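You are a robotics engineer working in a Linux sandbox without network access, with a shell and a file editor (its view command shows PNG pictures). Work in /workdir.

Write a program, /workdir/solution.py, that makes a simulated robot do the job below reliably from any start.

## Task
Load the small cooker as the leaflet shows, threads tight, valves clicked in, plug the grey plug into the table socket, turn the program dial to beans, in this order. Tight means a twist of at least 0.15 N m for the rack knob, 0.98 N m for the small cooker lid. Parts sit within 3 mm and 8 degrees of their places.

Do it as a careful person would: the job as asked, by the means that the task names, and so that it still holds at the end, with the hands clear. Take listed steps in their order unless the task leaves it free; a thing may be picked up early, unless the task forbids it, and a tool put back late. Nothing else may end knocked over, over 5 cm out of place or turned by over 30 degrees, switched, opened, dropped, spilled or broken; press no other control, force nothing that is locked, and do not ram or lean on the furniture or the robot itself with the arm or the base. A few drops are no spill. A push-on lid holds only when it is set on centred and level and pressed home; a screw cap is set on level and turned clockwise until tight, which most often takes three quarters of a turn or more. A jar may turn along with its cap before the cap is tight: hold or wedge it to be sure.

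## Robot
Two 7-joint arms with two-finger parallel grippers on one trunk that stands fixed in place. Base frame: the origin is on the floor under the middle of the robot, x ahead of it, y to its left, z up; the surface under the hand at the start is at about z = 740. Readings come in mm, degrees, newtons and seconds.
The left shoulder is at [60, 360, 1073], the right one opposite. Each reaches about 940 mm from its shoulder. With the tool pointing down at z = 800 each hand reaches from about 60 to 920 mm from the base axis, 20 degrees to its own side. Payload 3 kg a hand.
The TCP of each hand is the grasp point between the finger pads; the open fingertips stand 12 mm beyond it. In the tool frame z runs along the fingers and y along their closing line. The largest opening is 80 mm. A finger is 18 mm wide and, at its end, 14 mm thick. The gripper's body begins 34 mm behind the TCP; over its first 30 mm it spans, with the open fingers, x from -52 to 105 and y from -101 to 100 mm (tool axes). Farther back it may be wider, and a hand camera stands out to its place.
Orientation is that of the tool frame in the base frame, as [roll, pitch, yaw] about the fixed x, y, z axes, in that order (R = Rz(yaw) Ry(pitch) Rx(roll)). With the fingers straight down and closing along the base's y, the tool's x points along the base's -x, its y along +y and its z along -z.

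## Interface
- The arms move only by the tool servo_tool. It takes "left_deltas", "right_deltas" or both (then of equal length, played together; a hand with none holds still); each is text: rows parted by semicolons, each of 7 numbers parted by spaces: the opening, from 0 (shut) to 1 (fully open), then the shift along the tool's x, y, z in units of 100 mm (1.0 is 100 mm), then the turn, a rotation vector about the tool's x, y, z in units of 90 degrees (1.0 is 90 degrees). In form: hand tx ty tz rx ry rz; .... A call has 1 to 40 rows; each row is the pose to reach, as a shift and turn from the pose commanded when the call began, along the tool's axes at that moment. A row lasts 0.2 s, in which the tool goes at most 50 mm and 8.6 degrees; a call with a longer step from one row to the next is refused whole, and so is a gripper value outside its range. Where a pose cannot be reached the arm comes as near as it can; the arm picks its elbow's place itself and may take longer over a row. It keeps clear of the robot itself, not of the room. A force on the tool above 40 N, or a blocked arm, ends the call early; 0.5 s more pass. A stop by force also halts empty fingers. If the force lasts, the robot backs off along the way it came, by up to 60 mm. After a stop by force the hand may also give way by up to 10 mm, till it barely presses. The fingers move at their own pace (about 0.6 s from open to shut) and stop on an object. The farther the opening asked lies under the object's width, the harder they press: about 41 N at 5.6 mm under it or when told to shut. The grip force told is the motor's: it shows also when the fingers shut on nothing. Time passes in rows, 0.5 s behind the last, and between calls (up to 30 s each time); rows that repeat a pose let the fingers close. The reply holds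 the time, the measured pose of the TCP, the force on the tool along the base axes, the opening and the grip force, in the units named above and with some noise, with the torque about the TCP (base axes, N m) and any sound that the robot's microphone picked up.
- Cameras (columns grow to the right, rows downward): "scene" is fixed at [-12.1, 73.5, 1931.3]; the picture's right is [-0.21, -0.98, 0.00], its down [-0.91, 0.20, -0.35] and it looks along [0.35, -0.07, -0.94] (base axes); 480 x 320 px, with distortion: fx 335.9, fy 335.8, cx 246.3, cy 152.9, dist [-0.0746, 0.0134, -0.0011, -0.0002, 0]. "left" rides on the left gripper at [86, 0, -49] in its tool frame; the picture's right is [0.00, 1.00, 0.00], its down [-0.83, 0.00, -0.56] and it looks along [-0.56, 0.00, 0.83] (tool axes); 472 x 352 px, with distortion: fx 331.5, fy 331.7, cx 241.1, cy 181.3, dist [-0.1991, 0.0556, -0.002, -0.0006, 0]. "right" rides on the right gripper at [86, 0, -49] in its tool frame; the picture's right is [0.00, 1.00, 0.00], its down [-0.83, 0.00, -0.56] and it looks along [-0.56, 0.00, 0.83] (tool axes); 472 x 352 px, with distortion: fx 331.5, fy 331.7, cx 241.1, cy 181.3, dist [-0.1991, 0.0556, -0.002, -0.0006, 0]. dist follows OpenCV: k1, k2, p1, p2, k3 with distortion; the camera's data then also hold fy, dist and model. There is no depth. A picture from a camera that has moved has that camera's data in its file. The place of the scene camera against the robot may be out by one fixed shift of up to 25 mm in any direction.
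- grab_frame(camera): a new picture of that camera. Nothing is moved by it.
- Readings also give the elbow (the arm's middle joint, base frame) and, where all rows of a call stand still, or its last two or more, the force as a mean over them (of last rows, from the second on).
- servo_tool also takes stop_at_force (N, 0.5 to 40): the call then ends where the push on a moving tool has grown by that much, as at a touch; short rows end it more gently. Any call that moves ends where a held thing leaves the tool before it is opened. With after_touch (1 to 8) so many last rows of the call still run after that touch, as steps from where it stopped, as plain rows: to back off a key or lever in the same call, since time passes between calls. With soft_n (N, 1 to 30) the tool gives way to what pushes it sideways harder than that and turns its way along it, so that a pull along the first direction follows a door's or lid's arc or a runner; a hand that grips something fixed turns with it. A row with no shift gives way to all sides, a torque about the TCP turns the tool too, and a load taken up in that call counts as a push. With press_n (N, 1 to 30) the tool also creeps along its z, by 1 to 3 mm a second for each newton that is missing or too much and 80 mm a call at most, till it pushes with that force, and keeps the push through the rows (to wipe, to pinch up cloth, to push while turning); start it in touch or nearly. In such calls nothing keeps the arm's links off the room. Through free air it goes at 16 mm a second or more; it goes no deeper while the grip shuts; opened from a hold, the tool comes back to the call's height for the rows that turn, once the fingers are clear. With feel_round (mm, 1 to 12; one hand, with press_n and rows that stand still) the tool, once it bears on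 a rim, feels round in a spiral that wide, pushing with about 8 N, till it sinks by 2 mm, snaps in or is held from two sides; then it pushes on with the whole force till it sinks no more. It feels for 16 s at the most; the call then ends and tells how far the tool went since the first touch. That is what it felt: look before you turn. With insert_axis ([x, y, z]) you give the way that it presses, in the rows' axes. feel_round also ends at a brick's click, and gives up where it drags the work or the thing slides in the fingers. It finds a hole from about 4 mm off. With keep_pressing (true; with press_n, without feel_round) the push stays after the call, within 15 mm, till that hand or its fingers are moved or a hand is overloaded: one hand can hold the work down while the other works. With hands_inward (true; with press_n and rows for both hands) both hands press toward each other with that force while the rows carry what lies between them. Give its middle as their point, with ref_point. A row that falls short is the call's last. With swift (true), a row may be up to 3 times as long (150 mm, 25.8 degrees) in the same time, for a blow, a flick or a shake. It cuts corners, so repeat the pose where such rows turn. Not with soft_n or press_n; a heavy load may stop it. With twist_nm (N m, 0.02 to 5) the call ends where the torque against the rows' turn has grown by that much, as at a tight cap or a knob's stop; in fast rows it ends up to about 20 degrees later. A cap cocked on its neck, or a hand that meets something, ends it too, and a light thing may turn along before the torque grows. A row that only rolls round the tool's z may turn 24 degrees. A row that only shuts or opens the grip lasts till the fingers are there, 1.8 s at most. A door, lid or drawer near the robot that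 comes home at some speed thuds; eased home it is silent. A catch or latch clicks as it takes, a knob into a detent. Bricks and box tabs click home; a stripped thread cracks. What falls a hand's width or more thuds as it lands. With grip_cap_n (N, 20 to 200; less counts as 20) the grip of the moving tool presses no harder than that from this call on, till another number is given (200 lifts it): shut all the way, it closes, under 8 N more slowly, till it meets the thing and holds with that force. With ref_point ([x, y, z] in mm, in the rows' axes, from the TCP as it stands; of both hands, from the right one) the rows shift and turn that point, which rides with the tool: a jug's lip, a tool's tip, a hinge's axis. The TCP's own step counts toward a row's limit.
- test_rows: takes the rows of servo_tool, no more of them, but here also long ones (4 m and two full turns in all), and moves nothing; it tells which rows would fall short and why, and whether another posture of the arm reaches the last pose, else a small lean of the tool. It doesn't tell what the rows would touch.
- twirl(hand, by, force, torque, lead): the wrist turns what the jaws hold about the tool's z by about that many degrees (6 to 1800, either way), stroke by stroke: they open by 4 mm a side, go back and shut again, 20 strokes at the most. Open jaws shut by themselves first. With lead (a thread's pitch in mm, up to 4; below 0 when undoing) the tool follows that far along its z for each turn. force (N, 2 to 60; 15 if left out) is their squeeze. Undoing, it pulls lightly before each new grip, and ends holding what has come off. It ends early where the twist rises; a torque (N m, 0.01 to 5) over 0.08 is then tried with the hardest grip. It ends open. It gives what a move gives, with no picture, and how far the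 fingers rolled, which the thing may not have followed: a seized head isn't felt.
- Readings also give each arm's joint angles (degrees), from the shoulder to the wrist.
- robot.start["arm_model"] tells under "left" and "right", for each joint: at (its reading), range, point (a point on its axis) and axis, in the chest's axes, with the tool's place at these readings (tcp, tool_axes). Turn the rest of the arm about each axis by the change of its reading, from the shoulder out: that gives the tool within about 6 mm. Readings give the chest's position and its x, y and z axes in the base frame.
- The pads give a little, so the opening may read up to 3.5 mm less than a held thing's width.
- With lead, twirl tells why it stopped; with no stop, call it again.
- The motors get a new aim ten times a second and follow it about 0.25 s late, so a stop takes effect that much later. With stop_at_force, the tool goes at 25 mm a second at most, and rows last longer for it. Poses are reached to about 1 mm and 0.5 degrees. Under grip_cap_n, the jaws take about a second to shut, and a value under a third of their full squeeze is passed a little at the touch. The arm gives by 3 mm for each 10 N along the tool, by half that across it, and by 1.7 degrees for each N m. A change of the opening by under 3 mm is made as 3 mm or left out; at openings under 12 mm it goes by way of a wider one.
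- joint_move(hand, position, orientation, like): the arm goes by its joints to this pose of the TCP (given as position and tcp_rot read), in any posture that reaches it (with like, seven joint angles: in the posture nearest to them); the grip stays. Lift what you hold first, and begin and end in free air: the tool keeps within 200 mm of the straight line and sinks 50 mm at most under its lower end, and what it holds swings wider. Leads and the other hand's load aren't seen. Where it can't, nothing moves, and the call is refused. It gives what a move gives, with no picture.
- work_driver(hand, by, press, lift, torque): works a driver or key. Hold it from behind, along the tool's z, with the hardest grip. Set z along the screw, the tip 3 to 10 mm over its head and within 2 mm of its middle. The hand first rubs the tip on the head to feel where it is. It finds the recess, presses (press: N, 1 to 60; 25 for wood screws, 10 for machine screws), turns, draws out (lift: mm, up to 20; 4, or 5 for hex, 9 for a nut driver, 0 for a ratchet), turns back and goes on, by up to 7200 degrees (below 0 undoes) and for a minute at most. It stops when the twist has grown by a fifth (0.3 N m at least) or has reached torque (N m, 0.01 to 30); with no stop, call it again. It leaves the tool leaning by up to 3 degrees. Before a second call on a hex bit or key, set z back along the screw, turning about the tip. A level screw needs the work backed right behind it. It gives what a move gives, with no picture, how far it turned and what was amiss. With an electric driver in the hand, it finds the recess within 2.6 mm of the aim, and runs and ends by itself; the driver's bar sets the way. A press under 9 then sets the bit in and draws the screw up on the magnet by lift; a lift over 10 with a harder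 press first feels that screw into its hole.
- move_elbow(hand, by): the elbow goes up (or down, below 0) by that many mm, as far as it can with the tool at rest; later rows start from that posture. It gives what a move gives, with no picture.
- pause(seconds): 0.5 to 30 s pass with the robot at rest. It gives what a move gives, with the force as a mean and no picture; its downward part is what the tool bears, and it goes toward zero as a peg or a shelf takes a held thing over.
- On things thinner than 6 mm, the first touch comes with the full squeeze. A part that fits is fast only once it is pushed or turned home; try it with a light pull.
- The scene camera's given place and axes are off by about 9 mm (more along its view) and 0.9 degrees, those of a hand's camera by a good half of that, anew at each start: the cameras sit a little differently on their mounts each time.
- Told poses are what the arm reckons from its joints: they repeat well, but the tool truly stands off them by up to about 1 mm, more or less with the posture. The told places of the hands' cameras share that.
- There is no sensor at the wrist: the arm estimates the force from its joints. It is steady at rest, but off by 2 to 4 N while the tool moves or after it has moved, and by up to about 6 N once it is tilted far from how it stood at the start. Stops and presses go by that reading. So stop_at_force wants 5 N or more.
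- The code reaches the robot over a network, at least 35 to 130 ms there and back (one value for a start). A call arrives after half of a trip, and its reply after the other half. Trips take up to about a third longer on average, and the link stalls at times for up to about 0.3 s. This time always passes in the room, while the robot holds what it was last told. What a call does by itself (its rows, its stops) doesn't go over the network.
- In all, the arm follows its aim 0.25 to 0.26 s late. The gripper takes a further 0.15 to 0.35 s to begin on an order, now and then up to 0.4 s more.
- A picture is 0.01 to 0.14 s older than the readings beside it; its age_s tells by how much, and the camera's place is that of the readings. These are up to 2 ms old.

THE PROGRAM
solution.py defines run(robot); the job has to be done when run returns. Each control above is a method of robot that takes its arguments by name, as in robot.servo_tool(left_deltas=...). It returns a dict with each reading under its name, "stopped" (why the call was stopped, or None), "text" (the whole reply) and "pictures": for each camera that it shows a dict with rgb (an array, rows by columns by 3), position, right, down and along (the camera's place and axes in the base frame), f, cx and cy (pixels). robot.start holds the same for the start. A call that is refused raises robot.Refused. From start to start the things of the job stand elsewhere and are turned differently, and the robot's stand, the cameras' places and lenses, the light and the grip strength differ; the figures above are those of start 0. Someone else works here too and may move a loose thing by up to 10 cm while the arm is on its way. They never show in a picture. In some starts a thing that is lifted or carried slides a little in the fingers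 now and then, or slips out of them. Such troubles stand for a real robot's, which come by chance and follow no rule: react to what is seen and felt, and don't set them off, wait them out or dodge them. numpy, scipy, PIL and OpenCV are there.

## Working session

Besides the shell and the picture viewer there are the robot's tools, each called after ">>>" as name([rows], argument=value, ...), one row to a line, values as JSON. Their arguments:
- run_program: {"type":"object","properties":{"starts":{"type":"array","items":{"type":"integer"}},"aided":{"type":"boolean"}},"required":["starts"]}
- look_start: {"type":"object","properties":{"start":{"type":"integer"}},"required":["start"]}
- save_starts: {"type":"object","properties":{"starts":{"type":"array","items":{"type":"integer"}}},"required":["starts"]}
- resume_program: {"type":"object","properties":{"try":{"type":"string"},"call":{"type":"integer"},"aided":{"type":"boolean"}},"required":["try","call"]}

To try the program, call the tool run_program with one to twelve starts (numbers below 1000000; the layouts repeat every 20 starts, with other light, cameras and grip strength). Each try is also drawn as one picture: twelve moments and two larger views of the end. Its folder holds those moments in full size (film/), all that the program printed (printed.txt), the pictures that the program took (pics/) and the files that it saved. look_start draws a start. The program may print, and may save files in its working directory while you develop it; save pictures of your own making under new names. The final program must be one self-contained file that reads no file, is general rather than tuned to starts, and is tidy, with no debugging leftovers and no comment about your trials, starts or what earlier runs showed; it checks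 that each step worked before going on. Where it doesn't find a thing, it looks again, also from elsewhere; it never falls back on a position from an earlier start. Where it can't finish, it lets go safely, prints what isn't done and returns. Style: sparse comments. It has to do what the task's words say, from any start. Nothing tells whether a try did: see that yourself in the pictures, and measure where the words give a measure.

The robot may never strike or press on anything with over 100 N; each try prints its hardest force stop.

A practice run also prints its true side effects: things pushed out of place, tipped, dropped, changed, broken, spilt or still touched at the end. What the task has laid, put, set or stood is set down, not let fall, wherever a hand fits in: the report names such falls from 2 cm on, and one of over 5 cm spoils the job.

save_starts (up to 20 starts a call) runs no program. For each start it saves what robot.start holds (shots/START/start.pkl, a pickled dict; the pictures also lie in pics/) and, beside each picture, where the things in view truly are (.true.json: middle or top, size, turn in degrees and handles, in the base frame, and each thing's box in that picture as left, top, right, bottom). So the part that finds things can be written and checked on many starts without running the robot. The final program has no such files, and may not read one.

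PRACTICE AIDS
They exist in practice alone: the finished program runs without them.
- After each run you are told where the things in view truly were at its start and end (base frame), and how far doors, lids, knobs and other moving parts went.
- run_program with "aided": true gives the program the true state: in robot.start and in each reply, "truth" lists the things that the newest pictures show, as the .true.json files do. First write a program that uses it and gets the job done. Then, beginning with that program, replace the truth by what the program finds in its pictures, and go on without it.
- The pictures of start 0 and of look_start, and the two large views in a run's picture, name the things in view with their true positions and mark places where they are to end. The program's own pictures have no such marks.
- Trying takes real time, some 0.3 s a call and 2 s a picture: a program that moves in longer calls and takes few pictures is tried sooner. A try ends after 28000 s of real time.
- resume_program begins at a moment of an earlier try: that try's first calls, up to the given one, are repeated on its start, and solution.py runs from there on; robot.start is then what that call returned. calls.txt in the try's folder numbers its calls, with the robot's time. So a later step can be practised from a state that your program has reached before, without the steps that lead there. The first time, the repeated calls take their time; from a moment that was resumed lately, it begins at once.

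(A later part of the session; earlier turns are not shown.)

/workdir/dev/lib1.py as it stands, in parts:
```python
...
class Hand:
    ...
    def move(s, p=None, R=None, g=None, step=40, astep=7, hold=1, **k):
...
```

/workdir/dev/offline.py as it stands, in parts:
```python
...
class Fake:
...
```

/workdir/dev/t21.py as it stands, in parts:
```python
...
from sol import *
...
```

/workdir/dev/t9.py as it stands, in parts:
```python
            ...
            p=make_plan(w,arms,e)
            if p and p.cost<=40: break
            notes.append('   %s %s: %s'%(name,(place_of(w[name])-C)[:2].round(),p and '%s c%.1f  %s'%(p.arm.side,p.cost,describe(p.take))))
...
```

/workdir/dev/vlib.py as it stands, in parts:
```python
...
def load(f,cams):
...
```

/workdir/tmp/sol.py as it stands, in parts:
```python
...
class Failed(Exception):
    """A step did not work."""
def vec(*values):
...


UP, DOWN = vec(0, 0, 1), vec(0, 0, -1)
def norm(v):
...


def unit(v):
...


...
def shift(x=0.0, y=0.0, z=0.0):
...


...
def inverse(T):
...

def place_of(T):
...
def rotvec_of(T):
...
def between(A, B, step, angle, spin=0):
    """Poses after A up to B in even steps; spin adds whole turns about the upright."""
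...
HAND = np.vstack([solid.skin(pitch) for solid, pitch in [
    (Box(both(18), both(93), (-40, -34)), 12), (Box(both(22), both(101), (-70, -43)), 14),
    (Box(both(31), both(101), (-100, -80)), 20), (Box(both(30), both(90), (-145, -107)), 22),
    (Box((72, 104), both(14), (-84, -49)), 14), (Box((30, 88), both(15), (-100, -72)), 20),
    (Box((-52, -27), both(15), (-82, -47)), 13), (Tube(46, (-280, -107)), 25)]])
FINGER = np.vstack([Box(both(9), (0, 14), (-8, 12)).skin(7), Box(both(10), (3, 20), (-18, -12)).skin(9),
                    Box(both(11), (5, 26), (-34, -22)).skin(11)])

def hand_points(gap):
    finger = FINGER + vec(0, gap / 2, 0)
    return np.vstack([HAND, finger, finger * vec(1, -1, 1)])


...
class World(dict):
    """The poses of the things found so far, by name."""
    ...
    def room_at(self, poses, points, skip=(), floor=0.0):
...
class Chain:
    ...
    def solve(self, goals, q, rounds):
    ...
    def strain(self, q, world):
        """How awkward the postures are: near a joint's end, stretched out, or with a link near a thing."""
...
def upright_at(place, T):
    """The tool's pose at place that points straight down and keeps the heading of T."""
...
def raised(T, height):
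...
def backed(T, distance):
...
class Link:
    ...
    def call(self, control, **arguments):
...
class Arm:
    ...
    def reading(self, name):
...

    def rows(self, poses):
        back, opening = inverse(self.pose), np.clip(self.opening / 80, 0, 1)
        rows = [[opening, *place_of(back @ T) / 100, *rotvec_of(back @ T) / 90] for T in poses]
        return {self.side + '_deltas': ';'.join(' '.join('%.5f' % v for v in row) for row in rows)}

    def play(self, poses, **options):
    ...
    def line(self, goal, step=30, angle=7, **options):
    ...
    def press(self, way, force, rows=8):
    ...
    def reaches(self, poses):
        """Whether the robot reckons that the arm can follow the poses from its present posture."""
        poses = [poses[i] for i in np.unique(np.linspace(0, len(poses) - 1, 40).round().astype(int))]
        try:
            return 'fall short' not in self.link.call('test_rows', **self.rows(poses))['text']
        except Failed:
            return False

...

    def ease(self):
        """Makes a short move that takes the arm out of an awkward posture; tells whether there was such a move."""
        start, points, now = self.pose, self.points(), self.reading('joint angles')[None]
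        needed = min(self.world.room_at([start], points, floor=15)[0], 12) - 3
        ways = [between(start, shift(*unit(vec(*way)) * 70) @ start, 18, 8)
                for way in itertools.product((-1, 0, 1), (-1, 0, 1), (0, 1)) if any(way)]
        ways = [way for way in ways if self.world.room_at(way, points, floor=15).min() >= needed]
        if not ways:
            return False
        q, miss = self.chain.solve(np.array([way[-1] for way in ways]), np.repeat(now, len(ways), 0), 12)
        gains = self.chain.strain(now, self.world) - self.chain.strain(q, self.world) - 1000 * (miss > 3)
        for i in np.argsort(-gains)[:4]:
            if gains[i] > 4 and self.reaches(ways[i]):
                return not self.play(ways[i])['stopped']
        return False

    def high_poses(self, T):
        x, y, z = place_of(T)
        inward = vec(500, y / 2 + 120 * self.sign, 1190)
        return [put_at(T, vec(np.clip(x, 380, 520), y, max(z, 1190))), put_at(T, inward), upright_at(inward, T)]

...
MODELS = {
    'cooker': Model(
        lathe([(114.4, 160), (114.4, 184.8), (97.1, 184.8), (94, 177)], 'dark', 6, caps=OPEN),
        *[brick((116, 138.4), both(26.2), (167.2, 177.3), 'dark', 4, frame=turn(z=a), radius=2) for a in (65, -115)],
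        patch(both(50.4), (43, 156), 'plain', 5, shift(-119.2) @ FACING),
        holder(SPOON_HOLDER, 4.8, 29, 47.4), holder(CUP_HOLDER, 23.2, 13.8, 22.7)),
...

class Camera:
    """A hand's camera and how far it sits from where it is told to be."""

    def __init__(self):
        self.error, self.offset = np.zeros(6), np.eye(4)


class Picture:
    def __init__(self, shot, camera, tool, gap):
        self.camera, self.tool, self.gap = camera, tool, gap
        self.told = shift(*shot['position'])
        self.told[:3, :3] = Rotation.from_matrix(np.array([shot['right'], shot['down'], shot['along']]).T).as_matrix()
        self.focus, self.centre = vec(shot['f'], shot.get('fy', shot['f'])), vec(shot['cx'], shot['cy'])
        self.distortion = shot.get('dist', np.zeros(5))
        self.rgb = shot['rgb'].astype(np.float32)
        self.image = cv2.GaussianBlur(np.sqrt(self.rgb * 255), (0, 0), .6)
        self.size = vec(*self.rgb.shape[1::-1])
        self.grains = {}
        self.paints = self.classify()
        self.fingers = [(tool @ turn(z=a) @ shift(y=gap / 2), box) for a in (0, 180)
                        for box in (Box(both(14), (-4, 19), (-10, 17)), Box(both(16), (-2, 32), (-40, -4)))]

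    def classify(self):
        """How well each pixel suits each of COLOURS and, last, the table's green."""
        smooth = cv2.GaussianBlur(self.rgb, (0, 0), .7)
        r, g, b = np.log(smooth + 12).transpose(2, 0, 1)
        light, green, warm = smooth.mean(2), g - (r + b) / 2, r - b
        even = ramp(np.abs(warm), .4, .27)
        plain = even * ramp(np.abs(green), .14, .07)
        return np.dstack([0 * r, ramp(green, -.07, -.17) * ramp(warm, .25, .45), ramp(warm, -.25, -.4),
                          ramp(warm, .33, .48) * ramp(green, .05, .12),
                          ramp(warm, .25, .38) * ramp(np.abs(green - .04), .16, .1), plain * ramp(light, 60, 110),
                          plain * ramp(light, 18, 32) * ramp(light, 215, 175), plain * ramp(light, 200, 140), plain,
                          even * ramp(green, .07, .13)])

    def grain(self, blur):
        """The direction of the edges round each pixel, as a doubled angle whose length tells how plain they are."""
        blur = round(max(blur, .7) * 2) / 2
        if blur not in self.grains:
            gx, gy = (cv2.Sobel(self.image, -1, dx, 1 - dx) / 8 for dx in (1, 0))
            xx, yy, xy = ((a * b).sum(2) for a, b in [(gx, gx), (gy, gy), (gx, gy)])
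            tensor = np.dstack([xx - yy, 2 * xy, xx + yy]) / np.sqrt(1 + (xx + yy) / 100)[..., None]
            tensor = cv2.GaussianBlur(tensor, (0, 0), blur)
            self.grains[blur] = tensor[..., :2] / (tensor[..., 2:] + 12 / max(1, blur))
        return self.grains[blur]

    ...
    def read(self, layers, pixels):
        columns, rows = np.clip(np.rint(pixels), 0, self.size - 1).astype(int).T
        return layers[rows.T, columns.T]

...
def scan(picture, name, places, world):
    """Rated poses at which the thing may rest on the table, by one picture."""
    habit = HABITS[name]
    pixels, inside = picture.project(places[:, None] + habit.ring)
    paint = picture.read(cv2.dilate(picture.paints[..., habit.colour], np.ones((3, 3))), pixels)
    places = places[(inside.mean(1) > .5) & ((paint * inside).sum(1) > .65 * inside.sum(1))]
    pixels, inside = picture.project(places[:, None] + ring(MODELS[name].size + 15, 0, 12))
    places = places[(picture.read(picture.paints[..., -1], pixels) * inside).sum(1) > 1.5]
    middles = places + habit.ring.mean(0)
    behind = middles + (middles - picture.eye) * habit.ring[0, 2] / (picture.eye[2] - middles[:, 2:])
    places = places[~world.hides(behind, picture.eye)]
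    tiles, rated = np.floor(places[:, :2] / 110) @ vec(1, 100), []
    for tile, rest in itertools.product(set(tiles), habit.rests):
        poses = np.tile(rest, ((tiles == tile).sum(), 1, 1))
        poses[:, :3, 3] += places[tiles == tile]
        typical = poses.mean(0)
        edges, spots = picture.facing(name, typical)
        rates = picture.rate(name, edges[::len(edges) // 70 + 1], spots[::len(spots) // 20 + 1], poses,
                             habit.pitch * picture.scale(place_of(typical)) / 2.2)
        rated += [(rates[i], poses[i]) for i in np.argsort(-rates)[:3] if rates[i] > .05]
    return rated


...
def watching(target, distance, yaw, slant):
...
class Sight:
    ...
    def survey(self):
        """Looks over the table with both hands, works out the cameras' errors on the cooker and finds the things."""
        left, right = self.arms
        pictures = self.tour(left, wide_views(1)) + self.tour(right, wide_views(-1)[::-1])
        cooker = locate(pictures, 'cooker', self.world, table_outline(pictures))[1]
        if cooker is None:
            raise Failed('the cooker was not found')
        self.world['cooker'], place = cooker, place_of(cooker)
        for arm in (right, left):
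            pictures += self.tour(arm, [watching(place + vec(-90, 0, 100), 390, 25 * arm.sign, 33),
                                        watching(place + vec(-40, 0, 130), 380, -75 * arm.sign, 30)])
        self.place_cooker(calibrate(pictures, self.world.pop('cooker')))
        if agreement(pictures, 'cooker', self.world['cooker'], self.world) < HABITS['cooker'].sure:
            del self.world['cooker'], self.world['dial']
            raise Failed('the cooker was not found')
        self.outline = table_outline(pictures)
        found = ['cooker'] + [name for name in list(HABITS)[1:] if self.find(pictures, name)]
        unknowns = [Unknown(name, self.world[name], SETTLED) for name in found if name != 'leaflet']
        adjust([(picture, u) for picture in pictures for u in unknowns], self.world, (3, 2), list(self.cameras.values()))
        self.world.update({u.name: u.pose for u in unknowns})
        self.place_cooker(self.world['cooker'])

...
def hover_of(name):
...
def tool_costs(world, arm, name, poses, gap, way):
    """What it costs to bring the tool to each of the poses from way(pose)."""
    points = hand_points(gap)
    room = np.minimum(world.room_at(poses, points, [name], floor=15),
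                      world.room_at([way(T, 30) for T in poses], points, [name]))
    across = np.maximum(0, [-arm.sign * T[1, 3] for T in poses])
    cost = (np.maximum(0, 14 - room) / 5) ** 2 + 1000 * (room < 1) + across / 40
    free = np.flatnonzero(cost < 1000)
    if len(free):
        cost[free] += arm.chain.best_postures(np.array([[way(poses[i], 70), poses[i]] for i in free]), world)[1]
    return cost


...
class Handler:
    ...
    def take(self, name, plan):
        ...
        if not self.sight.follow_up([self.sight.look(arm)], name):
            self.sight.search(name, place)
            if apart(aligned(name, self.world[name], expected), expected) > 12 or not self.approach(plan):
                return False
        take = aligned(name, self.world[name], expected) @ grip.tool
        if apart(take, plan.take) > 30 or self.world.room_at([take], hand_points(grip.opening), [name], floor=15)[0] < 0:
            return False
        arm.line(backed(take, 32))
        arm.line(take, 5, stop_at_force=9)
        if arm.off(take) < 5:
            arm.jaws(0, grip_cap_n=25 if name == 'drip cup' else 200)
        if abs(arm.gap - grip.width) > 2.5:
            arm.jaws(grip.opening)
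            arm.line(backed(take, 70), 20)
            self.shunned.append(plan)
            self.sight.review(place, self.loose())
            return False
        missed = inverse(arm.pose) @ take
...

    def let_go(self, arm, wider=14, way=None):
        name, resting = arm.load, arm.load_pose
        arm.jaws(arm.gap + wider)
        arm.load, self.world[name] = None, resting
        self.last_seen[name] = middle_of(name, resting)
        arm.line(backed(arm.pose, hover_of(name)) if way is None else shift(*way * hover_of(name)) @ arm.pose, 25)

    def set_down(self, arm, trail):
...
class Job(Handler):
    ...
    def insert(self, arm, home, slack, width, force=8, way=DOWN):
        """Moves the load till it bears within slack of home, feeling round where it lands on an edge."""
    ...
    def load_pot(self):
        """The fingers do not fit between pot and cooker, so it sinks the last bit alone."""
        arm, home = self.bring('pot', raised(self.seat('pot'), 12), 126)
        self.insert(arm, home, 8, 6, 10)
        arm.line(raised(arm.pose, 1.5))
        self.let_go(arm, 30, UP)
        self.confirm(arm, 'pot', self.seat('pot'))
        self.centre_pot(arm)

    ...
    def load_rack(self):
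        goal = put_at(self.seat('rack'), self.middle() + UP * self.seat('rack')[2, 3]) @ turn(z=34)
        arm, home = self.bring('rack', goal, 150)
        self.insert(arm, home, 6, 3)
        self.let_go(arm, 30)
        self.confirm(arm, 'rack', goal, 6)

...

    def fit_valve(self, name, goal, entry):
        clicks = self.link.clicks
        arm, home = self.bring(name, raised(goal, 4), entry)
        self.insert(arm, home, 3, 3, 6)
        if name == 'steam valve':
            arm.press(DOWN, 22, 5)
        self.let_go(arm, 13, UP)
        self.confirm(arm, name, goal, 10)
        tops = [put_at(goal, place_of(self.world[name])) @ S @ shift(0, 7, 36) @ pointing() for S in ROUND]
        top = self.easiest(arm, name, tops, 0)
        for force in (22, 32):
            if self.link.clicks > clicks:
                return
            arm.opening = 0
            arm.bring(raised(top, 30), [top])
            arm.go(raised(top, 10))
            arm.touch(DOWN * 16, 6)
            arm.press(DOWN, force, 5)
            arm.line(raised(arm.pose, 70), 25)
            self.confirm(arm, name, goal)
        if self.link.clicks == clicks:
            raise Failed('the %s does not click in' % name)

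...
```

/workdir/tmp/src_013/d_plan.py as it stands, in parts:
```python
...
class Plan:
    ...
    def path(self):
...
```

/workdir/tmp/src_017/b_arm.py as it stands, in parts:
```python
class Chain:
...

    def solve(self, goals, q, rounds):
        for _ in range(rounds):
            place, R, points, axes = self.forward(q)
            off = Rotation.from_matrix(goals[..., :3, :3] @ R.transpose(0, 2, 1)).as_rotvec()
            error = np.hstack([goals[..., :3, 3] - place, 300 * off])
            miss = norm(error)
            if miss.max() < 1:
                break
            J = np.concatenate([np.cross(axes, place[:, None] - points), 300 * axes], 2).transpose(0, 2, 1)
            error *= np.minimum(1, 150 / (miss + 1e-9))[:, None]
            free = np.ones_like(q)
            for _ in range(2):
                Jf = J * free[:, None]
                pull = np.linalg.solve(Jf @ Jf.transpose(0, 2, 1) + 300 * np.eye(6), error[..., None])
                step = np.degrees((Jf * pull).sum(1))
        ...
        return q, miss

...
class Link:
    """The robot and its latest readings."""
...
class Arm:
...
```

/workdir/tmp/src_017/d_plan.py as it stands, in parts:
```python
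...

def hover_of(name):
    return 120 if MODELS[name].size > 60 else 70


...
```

```bash
cd /workdir && cat > dev/ed.py <<'EOF'
def sub(path, old, new, count=1):
    s = open('/workdir/src/' + path).read()
    assert s.count(old) == count, (path, s.count(old), old)
    open('/workdir/src/' + path, 'w').write(s.replace(old, new))
EOF
python - <<'EOF'
import sys; sys.path.insert(0,'dev')
from ed import sub
# memory
sub('c_picture.py', """        self.rgb = shot['rgb'].astype(np.float32)
        self.image = cv2.GaussianBlur(np.sqrt(self.rgb * 255), (0, 0), .6)
        self.size = vec(*self.rgb.shape[1::-1])
        self.grains = {}
        self.paints = self.classify()
""", """        rgb = shot['rgb'].astype(np.float32)
        self.image = cv2.GaussianBlur(np.sqrt(rgb * 255), (0, 0), .6)
        self.size = vec(*rgb.shape[1::-1])
        self.grains = {}
        self.paints = classify(rgb).astype(np.float16)
""")
s=open('src/c_picture.py').read()
i=s.index("    def classify(self):"); j=s.index("    def grain(self")
body=s[i:j]; s=s[:i]+s[j:]
body=''.join(l[4:] if l.startswith('    ') else l for l in body.splitlines(True)).replace('classify(self)','classify(rgb)').replace('self.rgb','rgb')
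s=s.replace("class Camera:", body+"\nclass Camera:")
open('src/c_picture.py','w').write(s)
sub('c_picture.py', "self.grains[blur] = tensor[..., :2] / (tensor[..., 2:] + 12 / max(1, blur))", "self.grains[blur] = (tensor[..., :2] / (tensor[..., 2:] + 12 / max(1, blur))).astype(np.float16)")
sub('c_picture.py', "return layers[rows.T, columns.T]", "return layers[rows.T, columns.T].astype(np.float32)")
sub('c_sight.py', "cv2.dilate(picture.paints[..., habit.colour], np.ones((3, 3)))", "cv2.dilate(picture.paints[..., habit.colour].astype(np.float32), np.ones((3, 3)))")
# rows for the test
sub('b_arm.py', """    def rows(self, poses):
        back, opening = inverse(self.pose), np.clip(self.opening / 80, 0, 1)
        rows = [[opening, *place_of(back @ T) / 100, *rotvec_of(back @ T) / 90] for T in poses]
""", """    def rows(self, poses, unwrap=False):
        \"\"\"With unwrap, turns go on past 180 degrees instead of changing sign.\"\"\"
        rows, last = [], np.zeros(3)
        for T in inverse(self.pose) @ np.array(poses):
            turned = rotvec_of(T)
            last = min([turned, turned - 360 * unit(turned) * unwrap], key=lambda other: norm(other - last))
            rows.append([np.clip(self.opening / 80, 0, 1), *place_of(T) / 100, *last / 90])
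""")
sub('b_arm.py', "self.link.call('test_rows', **self.rows(poses))", "self.link.call('test_rows', **self.rows(poses, True))")
s=open('src/b_arm.py').read()
i=s.index("    def ease(self):"); j=s.index("    def high_poses")
s=s[:i]+'''    def strains(self, ends):
        """The strain after a short, straight move to each of the poses; it is high where a thing is in the way."""
        start, points = self.pose, self.points()
        needed = min(self.world.room_at([start], points, floor=15)[0], 12) - 3
        rooms = np.array([self.world.room_at(between(start, T, 18, 8), points, floor=15).min() for T in ends])
        q, miss = self.chain.solve(np.array(ends), np.tile(self.reading('joint angles'), (len(ends), 1)), 12)
        return self.chain.strain(q, self.world) + 1000 * (miss > 3) + 10 * np.maximum(0, needed - rooms)

    def ease(self):
        """Makes a short move that takes the arm out of an awkward posture; tells whether there was such a move."""
        start = self.pose
        righted = between(start, upright_at(place_of(start), start), 45, 25)[0]
        ends = [shift(*unit(vec(*way)) * 60) @ T for T in (start, righted)
                for way in itertools.product((-1, 0, 1), (-1, 0, 1), (0, 1))]
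        strains = self.strains(ends)
        for i in np.argsort(strains)[:5]:
            if strains[i] < strains[8] - 3 and self.reaches(between(start, ends[i], 18, 8)):
                return not self.line(ends[i], 18)['stopped']
        return False

'''+s[j:]
open('src/b_arm.py','w').write(s)
sub('e_job.py', """    def let_go(self, arm, wider=14, way=None):
        name, resting = arm.load, arm.load_pose
""", """    def let_go(self, arm, wider=14):
        name, resting = arm.load, arm.load_pose
""")
sub('e_job.py', """        arm.line(backed(arm.pose, hover_of(name)) if way is None else shift(*way * hover_of(name)) @ arm.pose, 25)
""", """        ends = [way(arm.pose, hover_of(name)) for way in (backed, raised)]
        arm.line(ends[np.argmin(arm.strains(ends) + (0, 2))], 25)
""")
sub('e_job.py', "self.let_go(arm, 30, UP)", "self.let_go(arm, 30)")
sub('e_job.py', """            arm.press(DOWN, 22, 5)
        self.let_go(arm, 13, UP)
""", """            arm.press(DOWN, 22, 5)
        elif self.link.clicks == clicks:
            self.try_sideways(arm)
        self.let_go(arm, 13, upward=True)
""")
sub('e_job.py', "def let_go(self, arm, wider=14):", "def let_go(self, arm, wider=14, upward=False):")
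sub('e_job.py', "arm.line(ends[np.argmin(arm.strains(ends) + (0, 2))], 25)", "arm.line(ends[1 if upward else np.argmin(arm.strains(ends) + (0, 2))], 25)")
sub('e_job.py', "    def fit_valve(self", '''    def try_sideways(self, arm):
        """A valve that has slid up in the fingers only seems to be in its hole; one that is in resists a push."""
        start = raised(arm.pose, 1)
        arm.line(start)
        held = arm.line(start @ shift(y=5), .8, stop_at_force=5)['stopped']
        arm.line(start if held else raised(start, 15))
        if not held:
            raise Failed('the %s does not go in' % arm.load)

    def fit_valve(self''')
sub('e_job.py', "for force in (22, 32):", "for force in (22, 30):")
sub('e_job.py', "self.insert(arm, home, 3, 3, 6)", "self.insert(arm, home, 3, 4, 6)")
sub('e_job.py', "        arm.line(take, 5, stop_at_force=9)\n", "        near = backed(take, 5)\n        arm.play(between(arm.pose, near, 5, 7) + between(near, take, 1, 7) + [take], stop_at_force=9)\n")
# clearance of the body
sub('d_plan.py', """    points = hand_points(gap)
    room = np.minimum(world.room_at(poses, points, [name], floor=15),
                      world.room_at([way(T, 30) for T in poses], points, [name]))
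    across = np.maximum(0, [-arm.sign * T[1, 3] for T in poses])
    cost = (np.maximum(0, 14 - room) / 5) ** 2 + 1000 * (room < 1) + across / 40
""", """    cost = np.maximum(0, [-arm.sign * T[1, 3] for T in poses]) / 40
    for points, wanted, scale in [(finger_points(gap), 14, 5), (HAND, 16, 3.5)]:
        room = np.minimum(world.room_at(poses, points, [name], floor=15),
                          world.room_at([way(T, 30) for T in poses], points, [name]))
        cost += (np.maximum(0, wanted - room) / scale) ** 2 + 1000 * (room < 1)
""")
sub('a_geometry.py', """def hand_points(gap):
    finger = FINGER + vec(0, gap / 2, 0)
    return np.vstack([HAND, finger, finger * vec(1, -1, 1)])
""", """def finger_points(gap):
    finger = FINGER + vec(0, gap / 2, 0)
    return np.vstack([finger, finger * vec(1, -1, 1)])


def hand_points(gap):
    return np.vstack([HAND, finger_points(gap)])
""")
sub('c_watch.py', """                                        watching(place + vec(-40, 0, 130), 380, -75 * arm.sign, 30)])""", """                                        watching(place + vec(-40, 0, 130), 380, -75 * arm.sign, 30),
                                        watching(place + vec(0, 0, 150), 370, 180, 0)])""")
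EOF
export OMP_NUM_THREADS=1; cat src/[a-z]_*.py > tmp/sol.py; python dev/t21.py 017_start66 | tail -16 | tr '\n' ';'; sed -i 's/p.cost<=40/p.cost<=32/' dev/t9.py; (python dev/t9.py 0 1 2 3 4 5 6 7 8 9 > tmp/p0.txt &  python dev/t9.py 10 11 12 13 14 15 16 17 18 19 > tmp/p1.txt; wait); cat tmp/p0.txt tmp/p1.txt
```

```text
calib 261 MB 10.5;leaflet 0.76 261 MB 12.5;pot 0.87 261 MB 13.8;lid 0.71 261 MB 17.0;bean pan 0.76 261 MB 17.4;rice pan 0.81 261 MB 17.7;rack 0.75 270 MB 19.6;socket 0.65 270 MB 20.9;spoon 0.91 270 MB 27.4;block 0.81 327 MB 28.8;plug 0.62 327 MB 37.7;knob 0.80 327 MB 38.7;drip cup 0.75 327 MB 44.3;steam valve 0.62 327 MB 46.0;float valve 0.45 327 MB 46.8;[10, 11, 10, 10, 10, 10, 11, 11, 10, 10, 12, 11] float16 float16;start 0 [490.  26.] l8 r26 l18 l18 l5 l10 r6 ? r18 r19 r9 11s
   rice pan [-186.  477.]: None
     aside rice pan left c7 p[304. 503. 786.] tilt 28 to az -142, cam az -142 z0.5 -> [520. 390. 786.]
   knob [-191.   17.]: None
     aside knob left c16 p[299.  43. 757.] tilt 30 to az 29, cam az 29 z0.5 -> [520. 300. 757.]
start 1 [540. -24.] l8 l23 l19 l24 r13 r10 r16 l21 r19 r8 r7 27s
   steam valve [-157.  -14.]: None
     aside drip cup left c7 p[351.  31. 774.] tilt 0 to az 10, cam az -170 z-0.0 -> [610. 300. 774.]
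   float valve [-204.  123.]: None
     aside float valve left c9 p[334.  86. 756.] tilt 20 to az -98, cam az -98 z0.3 -> [309.  90. 755.]
   drip cup [ 70. 324.]: right c104.5  p[610. 300. 782.] tilt 40 to az -0, cam az 180 z-0.6
     aside drip cup left c3 p[610. 300. 774.] tilt 0 to az -90, cam az 90 z-0.0 -> [490. 270. 774.]
start 2 [590. -74.] l8 l22 l20 l24 r7 r7 r9 l18 r12 r6 r7 8s
start 3 [ 490. -124.] l9 r23 l21 r26 l11 l7 l7 l16 r26 r13 r7 18s
   lid [-145. -315.]: right c46.0  p[ 335. -446.  824.] tilt 0 to az 126, cam az -54 z-0.0
     aside lid right c17 p[ 335. -446.  824.] tilt 20 to az 126, cam az -54 z-0.3 -> [510. 263. 824.]
   steam valve [-152.  -54.]: left c36.9  p[ 338. -178.  758.] tilt 28 to az 13, cam az -167 z-0.5
     aside steam valve left c26 p[ 338. -178.  758.] tilt 28 to az -2, cam az 178 z-0.5 -> [490. 150. 758.]
   drip cup [-158.   90.]: None
     aside drip cup left c9 p[332. -34. 777.] tilt 45 to az -10, cam az -10 z0.7 -> [490. 150. 777.]
start 4 [540. -24.] l8 r25 l19 l26 l6 r10 r11 ? r9 r8 r7 9s
   drip cup [-211. -121.]: right c64.0  p[ 329. -145.  780.] tilt 30 to az 85, cam az -95 z-0.5
     aside drip cup right c11 p[ 329. -145.  774.] tilt 0 to az -5, cam az 175 z-0.0 -> [ 490. -300.  774.]
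start 5 [640. -24.] l8 l20 l18 l22 l5 r4 r17 l12 r14 r8 r7 7s
start 6 [540. -24.] l8 l23 l19 l25 r17 r12 r6 ? r9 r10 r7 11s
   drip cup [-161. -143.]: right c32.7  p[ 379. -167.  780.] tilt 30 to az 33, cam az -147 z-0.5
     aside drip cup right c7 p[ 379. -167.  774.] tilt 0 to az 33, cam az -147 z-0.0 -> [ 490. -300.  774.]
start 7 [590. -24.] l8 l20 l19 l22 l7 r6 r4 ? r26 r10 r7 11s
   drip cup [-162.    9.]: None
     aside drip cup left c38 p[428. -15. 777.] tilt 45 to az 1, cam az 1 z0.7 -> [520. 270. 777.]
start 8 [490. -24.] l8 r25 l19 l19 l5 l13 r5 l23 r23 l21 r8 16s
   rice pan [-208.  519.]: None
     aside rice pan left c9 p[282. 495. 786.] tilt 28 to az -164, cam az -164 z0.5 -> [520. 390. 786.]
   knob [-162.  -47.]: None
     aside knob left c23 p[328. -71. 757.] tilt 28 to az -16, cam az 164 z-0.5 -> [520. 240. 757.]
   spoon [ -39. -557.]: None
     aside spoon right c6 p[ 366. -558.  756.] tilt 35 to az 165, cam az 165 z0.6 -> [ 368. -358.  756.]
start 9 [490. -74.] l8 r24 l20 l20 l8 l6 r15 ? r14 r31 r7 9s
   rice pan [-162.  493.]: None
     aside rice pan left c8 p[328. 419. 786.] tilt 28 to az -179, cam az -179 z0.5 -> [520. 390. 786.]
   lid [-145. -315.]: None
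     aside lid left c16 p[ 335. -396.  824.] tilt 20 to az -54, cam az 126 z-0.3 -> [510. 323. 824.]
start 10 [590. -74.] l8 ? l20 l25 r7 r7 r9 ? r16 r7 r7 8s
   drip cup [-168.   14.]: None
     aside drip cup left c32 p[422. -60. 777.] tilt 45 to az -8, cam az -8 z0.7 -> [520. 210. 777.]
start 11 [540. -24.] l8 r25 l19 l25 l5 r10 r6 l11 r9 r11 r7 11s
   knob [-169.   13.]: None
     aside knob left c17 p[371. -11. 760.] tilt 45 to az -11, cam az -11 z0.7 -> [550. 360. 760.]
   drip cup [-176.  -85.]: None
     aside drip cup right c6 p[ 364. -109.  774.] tilt 0 to az 4, cam az -176 z-0.0 -> [ 490. -300.  774.]
start 12 [640.  26.] l8 l20 l18 l19 l18 r4 l4 l10 r15 l14 r7 8s
   spoon [ -76. -518.]: right c34.7  p[ 459. -481.  756.] tilt 28 to az -6, cam az 174 z-0.5
     aside spoon right c4 p[ 472. -482.  754.] tilt 0 to az -6, cam az 174 z-0.0 -> [ 513. -300.  754.]
start 13 [540. -24.] l8 l24 l18 l24 l6 r10 r16 ? r17 r9 r7 5s
start 14 [490. -74.] l8 r22 l21 l20 l6 r30 r9 l30 r16 r12 r7 12s
   rice pan [-210.  505.]: None
     aside rice pan left c13 p[280. 431. 786.] tilt 28 to az -170, cam az -170 z0.5 -> [520. 390. 786.]
   knob [-173.   56.]: None
     aside knob left c7 p[317. -18. 757.] tilt 15 to az -4, cam az 176 z-0.3 -> [520. 210. 757.]
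start 15 [540. -24.] l8 l23 l19 l26 l5 r10 r10 ? r12 l17 r7 12s
   knob [-282.  400.]: right c41.9  p[258. 376. 757.] tilt 0 to az -110, cam az 70 z-0.0
     aside knob left c9 p[258. 376. 763.] tilt 55 to az -170, cam az -170 z0.8 -> [520. 240. 763.]
   spoon [-115. -508.]: None
     aside spoon right c6 p[ 337. -536.  756.] tilt 35 to az -177, cam az -177 z0.6 -> [ 398. -388.  756.]
start 16 [ 590. -124.] l9 r20 l21 l26 l9 r6 r7 l28 r22 r5 r7 8s
start 17 [540.  26.] l8 r26 l18 l29 r8 l10 l6 ? r11 r15 r7 7s
start 18 [540. -24.] l8 l24 l18 l21 l8 r10 r7 ? r24 r9 r7 10s
   drip cup [-110.  194.]: None
     aside drip cup left c4 p[430. 170. 774.] tilt 0 to az -67, cam az 113 z-0.0 -> [520. 270. 774.]
start 19 [590.  26.] l8 l23 l18 l21 l6 r6 r9 l16 r12 r11 r7 11s
   float valve [-170.  -58.]: None
     aside float valve right c18 p[431. -25. 756.] tilt 25 to az 31, cam az -149 z-0.4 -> [ 519. -240.  755.]
```

```bash
cd /workdir && export OMP_NUM_THREADS=1 OPENBLAS_NUM_THREADS=1 && sed -n '/^def tool_costs/,/^def make_plan/p' src/d_plan.py && sed -n '/def strains/,/def high_poses/p' src/b_arm.py && sed -n '/def let_go/,/def set_down/p' src/e_job.py
```

```text
def tool_costs(world, arm, name, poses, gap, way):
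    """What it costs to bring the tool to each of the poses from way(pose)."""
    cost = np.maximum(0, [-arm.sign * T[1, 3] for T in poses]) / 40
    for points, wanted, scale in [(finger_points(gap), 14, 5), (HAND, 16, 3.5)]:
        room = np.minimum(world.room_at(poses, points, [name], floor=15),
                          world.room_at([way(T, 30) for T in poses], points, [name]))
        cost += (np.maximum(0, wanted - room) / scale) ** 2 + 1000 * (room < 1)
    free = np.flatnonzero(cost < 1000)
    if len(free):
        cost[free] += arm.chain.best_postures(np.array([[way(poses[i], 70), poses[i]] for i in free]), world)[1]
    return cost


def make_plan(world, arms, errand, shunned=()):
    def strains(self, ends):
        """The strain after a short, straight move to each of the poses; it is high where a thing is in the way."""
        start, points = self.pose, self.points()
        needed = min(self.world.room_at([start], points, floor=15)[0], 12) - 3
        rooms = np.array([self.world.room_at(between(start, T, 18, 8), points, floor=15).min() for T in ends])
        q, miss = self.chain.solve(np.array(ends), np.tile(self.reading('joint angles'), (len(ends), 1)), 12)
        return self.chain.strain(q, self.world) + 1000 * (miss > 3) + 10 * np.maximum(0, needed - rooms)

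    def ease(self):
        """Makes a short move that takes the arm out of an awkward posture; tells whether there was such a move."""
        start = self.pose
        righted = between(start, upright_at(place_of(start), start), 45, 25)[0]
        ends = [shift(*unit(vec(*way)) * 60) @ T for T in (start, righted)
                for way in itertools.product((-1, 0, 1), (-1, 0, 1), (0, 1))]
        strains = self.strains(ends)
        for i in np.argsort(strains)[:5]:
            if strains[i] < strains[8] - 3 and self.reaches(between(start, ends[i], 18, 8)):
                return not self.line(ends[i], 18)['stopped']
        return False

    def high_poses(self, T):
    def let_go(self, arm, wider=14, upward=False):
        name, resting = arm.load, arm.load_pose
        arm.jaws(arm.gap + wider)
        arm.load, self.world[name] = None, resting
        self.last_seen[name] = middle_of(name, resting)
        ends = [way(arm.pose, hover_of(name)) for way in (backed, raised)]
        arm.line(ends[1 if upward else np.argmin(arm.strains(ends) + (0, 2))], 25)

    def set_down(self, arm, trail):
```

```bash
cd /workdir && export OMP_NUM_THREADS=1 OPENBLAS_NUM_THREADS=1 && python - <<'EOF'
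import sys; sys.path.insert(0,'dev')
from ed import sub
sub('b_arm.py', "for way in itertools.product((-1, 0, 1), (-1, 0, 1), (0, 1))]\n        strains", "for way in itertools.product((0, -1, 1), (0, -1, 1), (0, 1))]\n        strains")
sub('b_arm.py', "strains[8] - 3", "strains[0] - 3")
sub('d_plan.py', """    for points, wanted, scale in [(finger_points(gap), 14, 5), (HAND, 16, 3.5)]:
""", """    for points, scale in [(finger_points(gap), 5), (HAND, 5 if is_large(name) else 3)]:
""")
sub('d_plan.py', "(np.maximum(0, wanted - room) / scale)", "(np.maximum(0, 14 - room) / scale)")
sub('d_plan.py', """def hover_of(name):
    return 120 if MODELS[name].size > 60 else 70
""", """def is_large(name):
    return MODELS[name].size > 60


def hover_of(name):
    return 120 if is_large(name) else 70
""")
EOF
(python dev/t9.py 0 1 2 3 4 5 6 7 8 9 > tmp/p0.txt &  python dev/t9.py 10 11 12 13 14 15 16 17 18 19 > tmp/p1.txt; wait); cat tmp/p0.txt tmp/p1.txt | cut -c1-120
cat > dev/t22.py <<'EOF'
exec(open('/workdir/dev/offline.py').read())
for f,q,g in (('017_start60/394_drip',[47,70,-4,24,-6,115,-18],53.6),('017_start59/327_spoon',[79,83,-61,26,4,112,-71],31.3)):
    d=pickle.load(open(f'/workdir/runs/{f}.pkl','rb')); w=World(d['world']); link=Link(Fake(0)); arm=Arm(link,d['side'],w); s=d['side']
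    link.readings.update({s+'_position':place_of(d['pose']),s+'_tcp_rot':Rotation.from_matrix(d['pose'][:3,:3]).as_euler('xyz',degrees=True),s+'_joint angles':q,s+'_finger_gap':g}); arm.opening=g
    start=arm.pose; righted=between(start,upright_at(place_of(start),start),45,25)[0]
    ends=[shift(*unit(vec(*way))*60)@T for T in (start,righted) for way in itertools.product((0,-1,1),(0,-1,1),(0,1))]
    print(f,arm.strains(ends).round())
EOF
python dev/t22.py
```

```text
start 0 [490.  26.] l8 r16 l8 l9 l4 l10 r6 ? r17 r19 r9 11s
   rice pan [-186.  477.]: None
     aside rice pan left c7 p[304. 503. 786.] tilt 28 to az -142, cam az -142 z0.5 -> [520. 390. 786.]
   knob [-191.   17.]: None
     aside knob left c15 p[299.  43. 757.] tilt 30 to az 29, cam az 29 z0.5 -> [520. 300. 757.]
start 1 [540. -24.] l8 l13 l9 l14 r12 r10 r15 l21 r18 r8 r7 26s
   steam valve [-157.  -14.]: None
     aside drip cup left c6 p[351.  31. 774.] tilt 0 to az 10, cam az -170 z-0.0 -> [610. 300. 774.]
   float valve [-204.  123.]: None
     aside float valve left c8 p[334.  86. 756.] tilt 20 to az -98, cam az -98 z0.3 -> [309.  90. 755.]
   drip cup [ 70. 324.]: right c104.3  p[610. 300. 782.] tilt 40 to az -0, cam az 180 z-0.6
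     aside drip cup left c3 p[610. 300. 774.] tilt 0 to az -90, cam az 90 z-0.0 -> [490. 270. 774.]
start 2 [590. -74.] l8 l12 l10 l14 r7 r7 r9 l18 r12 r6 r7 8s
start 3 [ 490. -124.] l9 r13 l11 r17 l11 l7 l7 l16 r25 r13 r7 17s
   lid [-145. -315.]: right c46.0  p[ 335. -446.  824.] tilt 0 to az 126, cam az -54 z-0.0
     aside lid right c17 p[ 335. -446.  824.] tilt 20 to az 126, cam az -54 z-0.3 -> [510. 263. 824.]
   steam valve [-152.  -54.]: left c35.8  p[ 338. -178.  758.] tilt 28 to az 13, cam az -167 z-0.5
     aside steam valve left c25 p[ 338. -178.  758.] tilt 28 to az -2, cam az 178 z-0.5 -> [490. 150. 758.]
   drip cup [-158.   90.]: None
     aside drip cup left c8 p[332. -34. 774.] tilt 0 to az -10, cam az 170 z-0.0 -> [490. 150. 774.]
start 4 [540. -24.] l8 r15 l9 l17 l5 r10 r11 ? r9 r8 r7 9s
   drip cup [-211. -121.]: right c62.8  p[ 329. -145.  780.] tilt 30 to az 85, cam az -95 z-0.5
     aside drip cup right c11 p[ 329. -145.  774.] tilt 0 to az -5, cam az 175 z-0.0 -> [ 490. -300.  774.]
start 5 [640. -24.] l8 l10 l9 l12 l5 r4 r16 l12 r14 r8 r7 6s
start 6 [540. -24.] l8 l13 l9 l15 r15 r12 r6 ? r32 r10 r7 7s
start 7 [590. -24.] l8 l10 l9 l12 l6 r6 r4 ? r25 r10 r7 9s
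   drip cup [-162.    9.]: None
     aside drip cup left c38 p[428. -15. 777.] tilt 45 to az 1, cam az 1 z0.7 -> [520. 270. 777.]
start 8 [490. -24.] l8 r14 l9 l9 l5 l13 r5 l21 r23 l21 r8 13s
   rice pan [-208.  519.]: None
     aside rice pan left c9 p[282. 495. 786.] tilt 28 to az -164, cam az -164 z0.5 -> [520. 390. 786.]
   knob [-162.  -47.]: None
     aside knob left c22 p[328. -71. 757.] tilt 28 to az -16, cam az 164 z-0.5 -> [520. 240. 757.]
   spoon [ -39. -557.]: None
     aside spoon right c6 p[ 366. -558.  756.] tilt 35 to az 165, cam az 165 z0.6 -> [ 368. -358.  756.]
start 9 [490. -74.] l8 r14 l10 l11 l8 l6 r14 ? r14 r31 r7 8s
   rice pan [-162.  493.]: None
     aside rice pan left c8 p[328. 419. 786.] tilt 28 to az -179, cam az -179 z0.5 -> [520. 390. 786.]
   lid [-145. -315.]: None
     aside lid left c16 p[ 335. -396.  824.] tilt 20 to az -54, cam az 126 z-0.3 -> [510. 323. 824.]
start 10 [590. -74.] l8 ? l10 l15 r6 r7 r9 ? r16 r7 r7 8s
   drip cup [-168.   14.]: None
     aside drip cup left c31 p[422. -60. 777.] tilt 45 to az -8, cam az -8 z0.7 -> [520. 210. 777.]
start 11 [540. -24.] l8 r15 l9 l15 l5 r10 r6 l11 r9 r11 r7 11s
   knob [-169.   13.]: None
     aside knob left c16 p[371. -11. 760.] tilt 45 to az -11, cam az -11 z0.7 -> [550. 360. 760.]
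   drip cup [-176.  -85.]: None
     aside drip cup right c5 p[ 364. -109.  774.] tilt 0 to az 4, cam az -176 z-0.0 -> [ 490. -300.  774.]
start 12 [640.  26.] l8 l10 l8 l10 l17 r4 l4 l10 r14 l14 r7 8s
   spoon [ -76. -518.]: right c34.7  p[ 459. -481.  756.] tilt 28 to az -6, cam az 174 z-0.5
     aside spoon right c4 p[ 472. -482.  754.] tilt 0 to az -6, cam az 174 z-0.0 -> [ 513. -300.  754.]
start 13 [540. -24.] l8 l13 l9 l14 l6 r10 r14 ? r17 r9 r7 5s
start 14 [490. -74.] l8 r12 l11 l11 l6 r30 r9 l30 r16 r12 r7 11s
   rice pan [-210.  505.]: None
     aside rice pan left c13 p[280. 431. 786.] tilt 28 to az -170, cam az -170 z0.5 -> [520. 390. 786.]
   knob [-173.   56.]: None
     aside knob left c7 p[317. -18. 757.] tilt 15 to az -4, cam az 176 z-0.3 -> [520. 210. 757.]
start 15 [540. -24.] l8 l12 l9 l16 l5 r10 r10 ? r12 l17 r7 12s
   knob [-282.  400.]: right c41.5  p[258. 376. 757.] tilt 0 to az -110, cam az 70 z-0.0
     aside knob left c9 p[258. 376. 763.] tilt 55 to az -170, cam az -170 z0.8 -> [520. 240. 763.]
   spoon [-115. -508.]: None
     aside spoon right c6 p[ 337. -536.  756.] tilt 35 to az -177, cam az -177 z0.6 -> [ 398. -388.  756.]
start 16 [ 590. -124.] l9 r10 l11 l16 l9 r6 r7 l27 r20 r5 r7 7s
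start 17 [540.  26.] l8 r16 l8 l19 r8 l10 l6 ? r11 r15 r7 7s
start 18 [540. -24.] l8 l14 l9 l12 l8 r10 r7 ? r24 r9 r7 10s
   drip cup [-110.  194.]: None
     aside drip cup left c4 p[430. 170. 774.] tilt 0 to az -67, cam az 113 z-0.0 -> [520. 270. 774.]
start 19 [590.  26.] l8 l12 l8 l12 l5 r6 l8 l16 r12 r11 r7 9s
   float valve [-170.  -58.]: None
     aside float valve right c17 p[431. -25. 756.] tilt 25 to az 31, cam az -149 z-0.4 -> [ 519. -240.  755.]
017_start60/394_drip [  12. 1015. 2234. 2282. 2449. 2233. 2293. 2233.   11. 1011. 2455. 2313. 2392. 1012. 1029. 1017.   11. 1011. 2233. 2232. 1233. 2232. 2450. 2233. 2389. 2232. 2233. 2233. 2537. 2331. 1292. 2232.   11.
   20. 2244. 2233.]
017_start59/327_spoon [  14.   11. 2396. 2319. 1023. 2234. 2235. 1234. 2240. 2234. 1020. 1021. 1025. 1022. 2390. 2386. 1002. 1017. 2233. 2232. 2397. 2328. 1019. 1006. 2233. 2233. 2237. 2233. 1184. 1195.   19.   33. 2392.
 2379. 1018. 1028.]
```

```bash
cd /workdir && export OMP_NUM_THREADS=1 OPENBLAS_NUM_THREADS=1 && python - <<'EOF'
import sys; sys.path.insert(0,'dev')
from ed import sub
sub('b_arm.py', """    def solve(self, goals, q, rounds):
""", """    def solve(self, goals, q, rounds):
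        q = np.maximum(q, self.low + (0, 0, 0, 30, 0, 0, 0))  # start with the elbow bent the right way
""")
EOF
python dev/t22.py; dev/build.sh dev/hooks.py; cp -r src tmp/src_020; python dev/t9.py 7 12 | cut -c1-100
```

```text
017_start60/394_drip [   9. 1015. 1001. 1002.  211.    0.   60.    0.   11. 1011.  223.   81. 1139. 1002. 1000. 1019.   11. 1011.    0.    0.    1.    0.  213.    1.  149.    0.    0.    0.  228.  100.   50.    0.   11.
    4.    0.    0.]
017_start59/327_spoon [   9.   11.  157.   87. 1010. 1002.    2.    2.    1.    1. 1002. 1003. 1007. 1004.  157.  154. 1016. 2239.    1.    1.  160.   95. 1003. 1018.    1.    1.    1.    1.    2.    2.    6.    3.  159.
  147. 1006. 1003.]
2033 solution.py
start 7 [590. -24.] l8 l10 l9 l12 l6 r6 r4 ? r25 r10 r7 9s
   drip cup [-162.    9.]: None
     aside drip cup left c38 p[428. -15. 777.] tilt 45 to az 1, cam az 1 z0.7 -> [520. 270. 777.]
start 12 [640.  26.] l8 l10 l8 l10 l17 r4 l4 l10 r14 l14 r7 8s
   spoon [ -76. -518.]: right c33.4  p[ 459. -481.  756.] tilt 28 to az -6, cam az 174 z-0.5
     aside spoon right c4 p[ 472. -482.  754.] tilt 0 to az -6, cam az 174 z-0.0 -> [ 513. -300.  75
```

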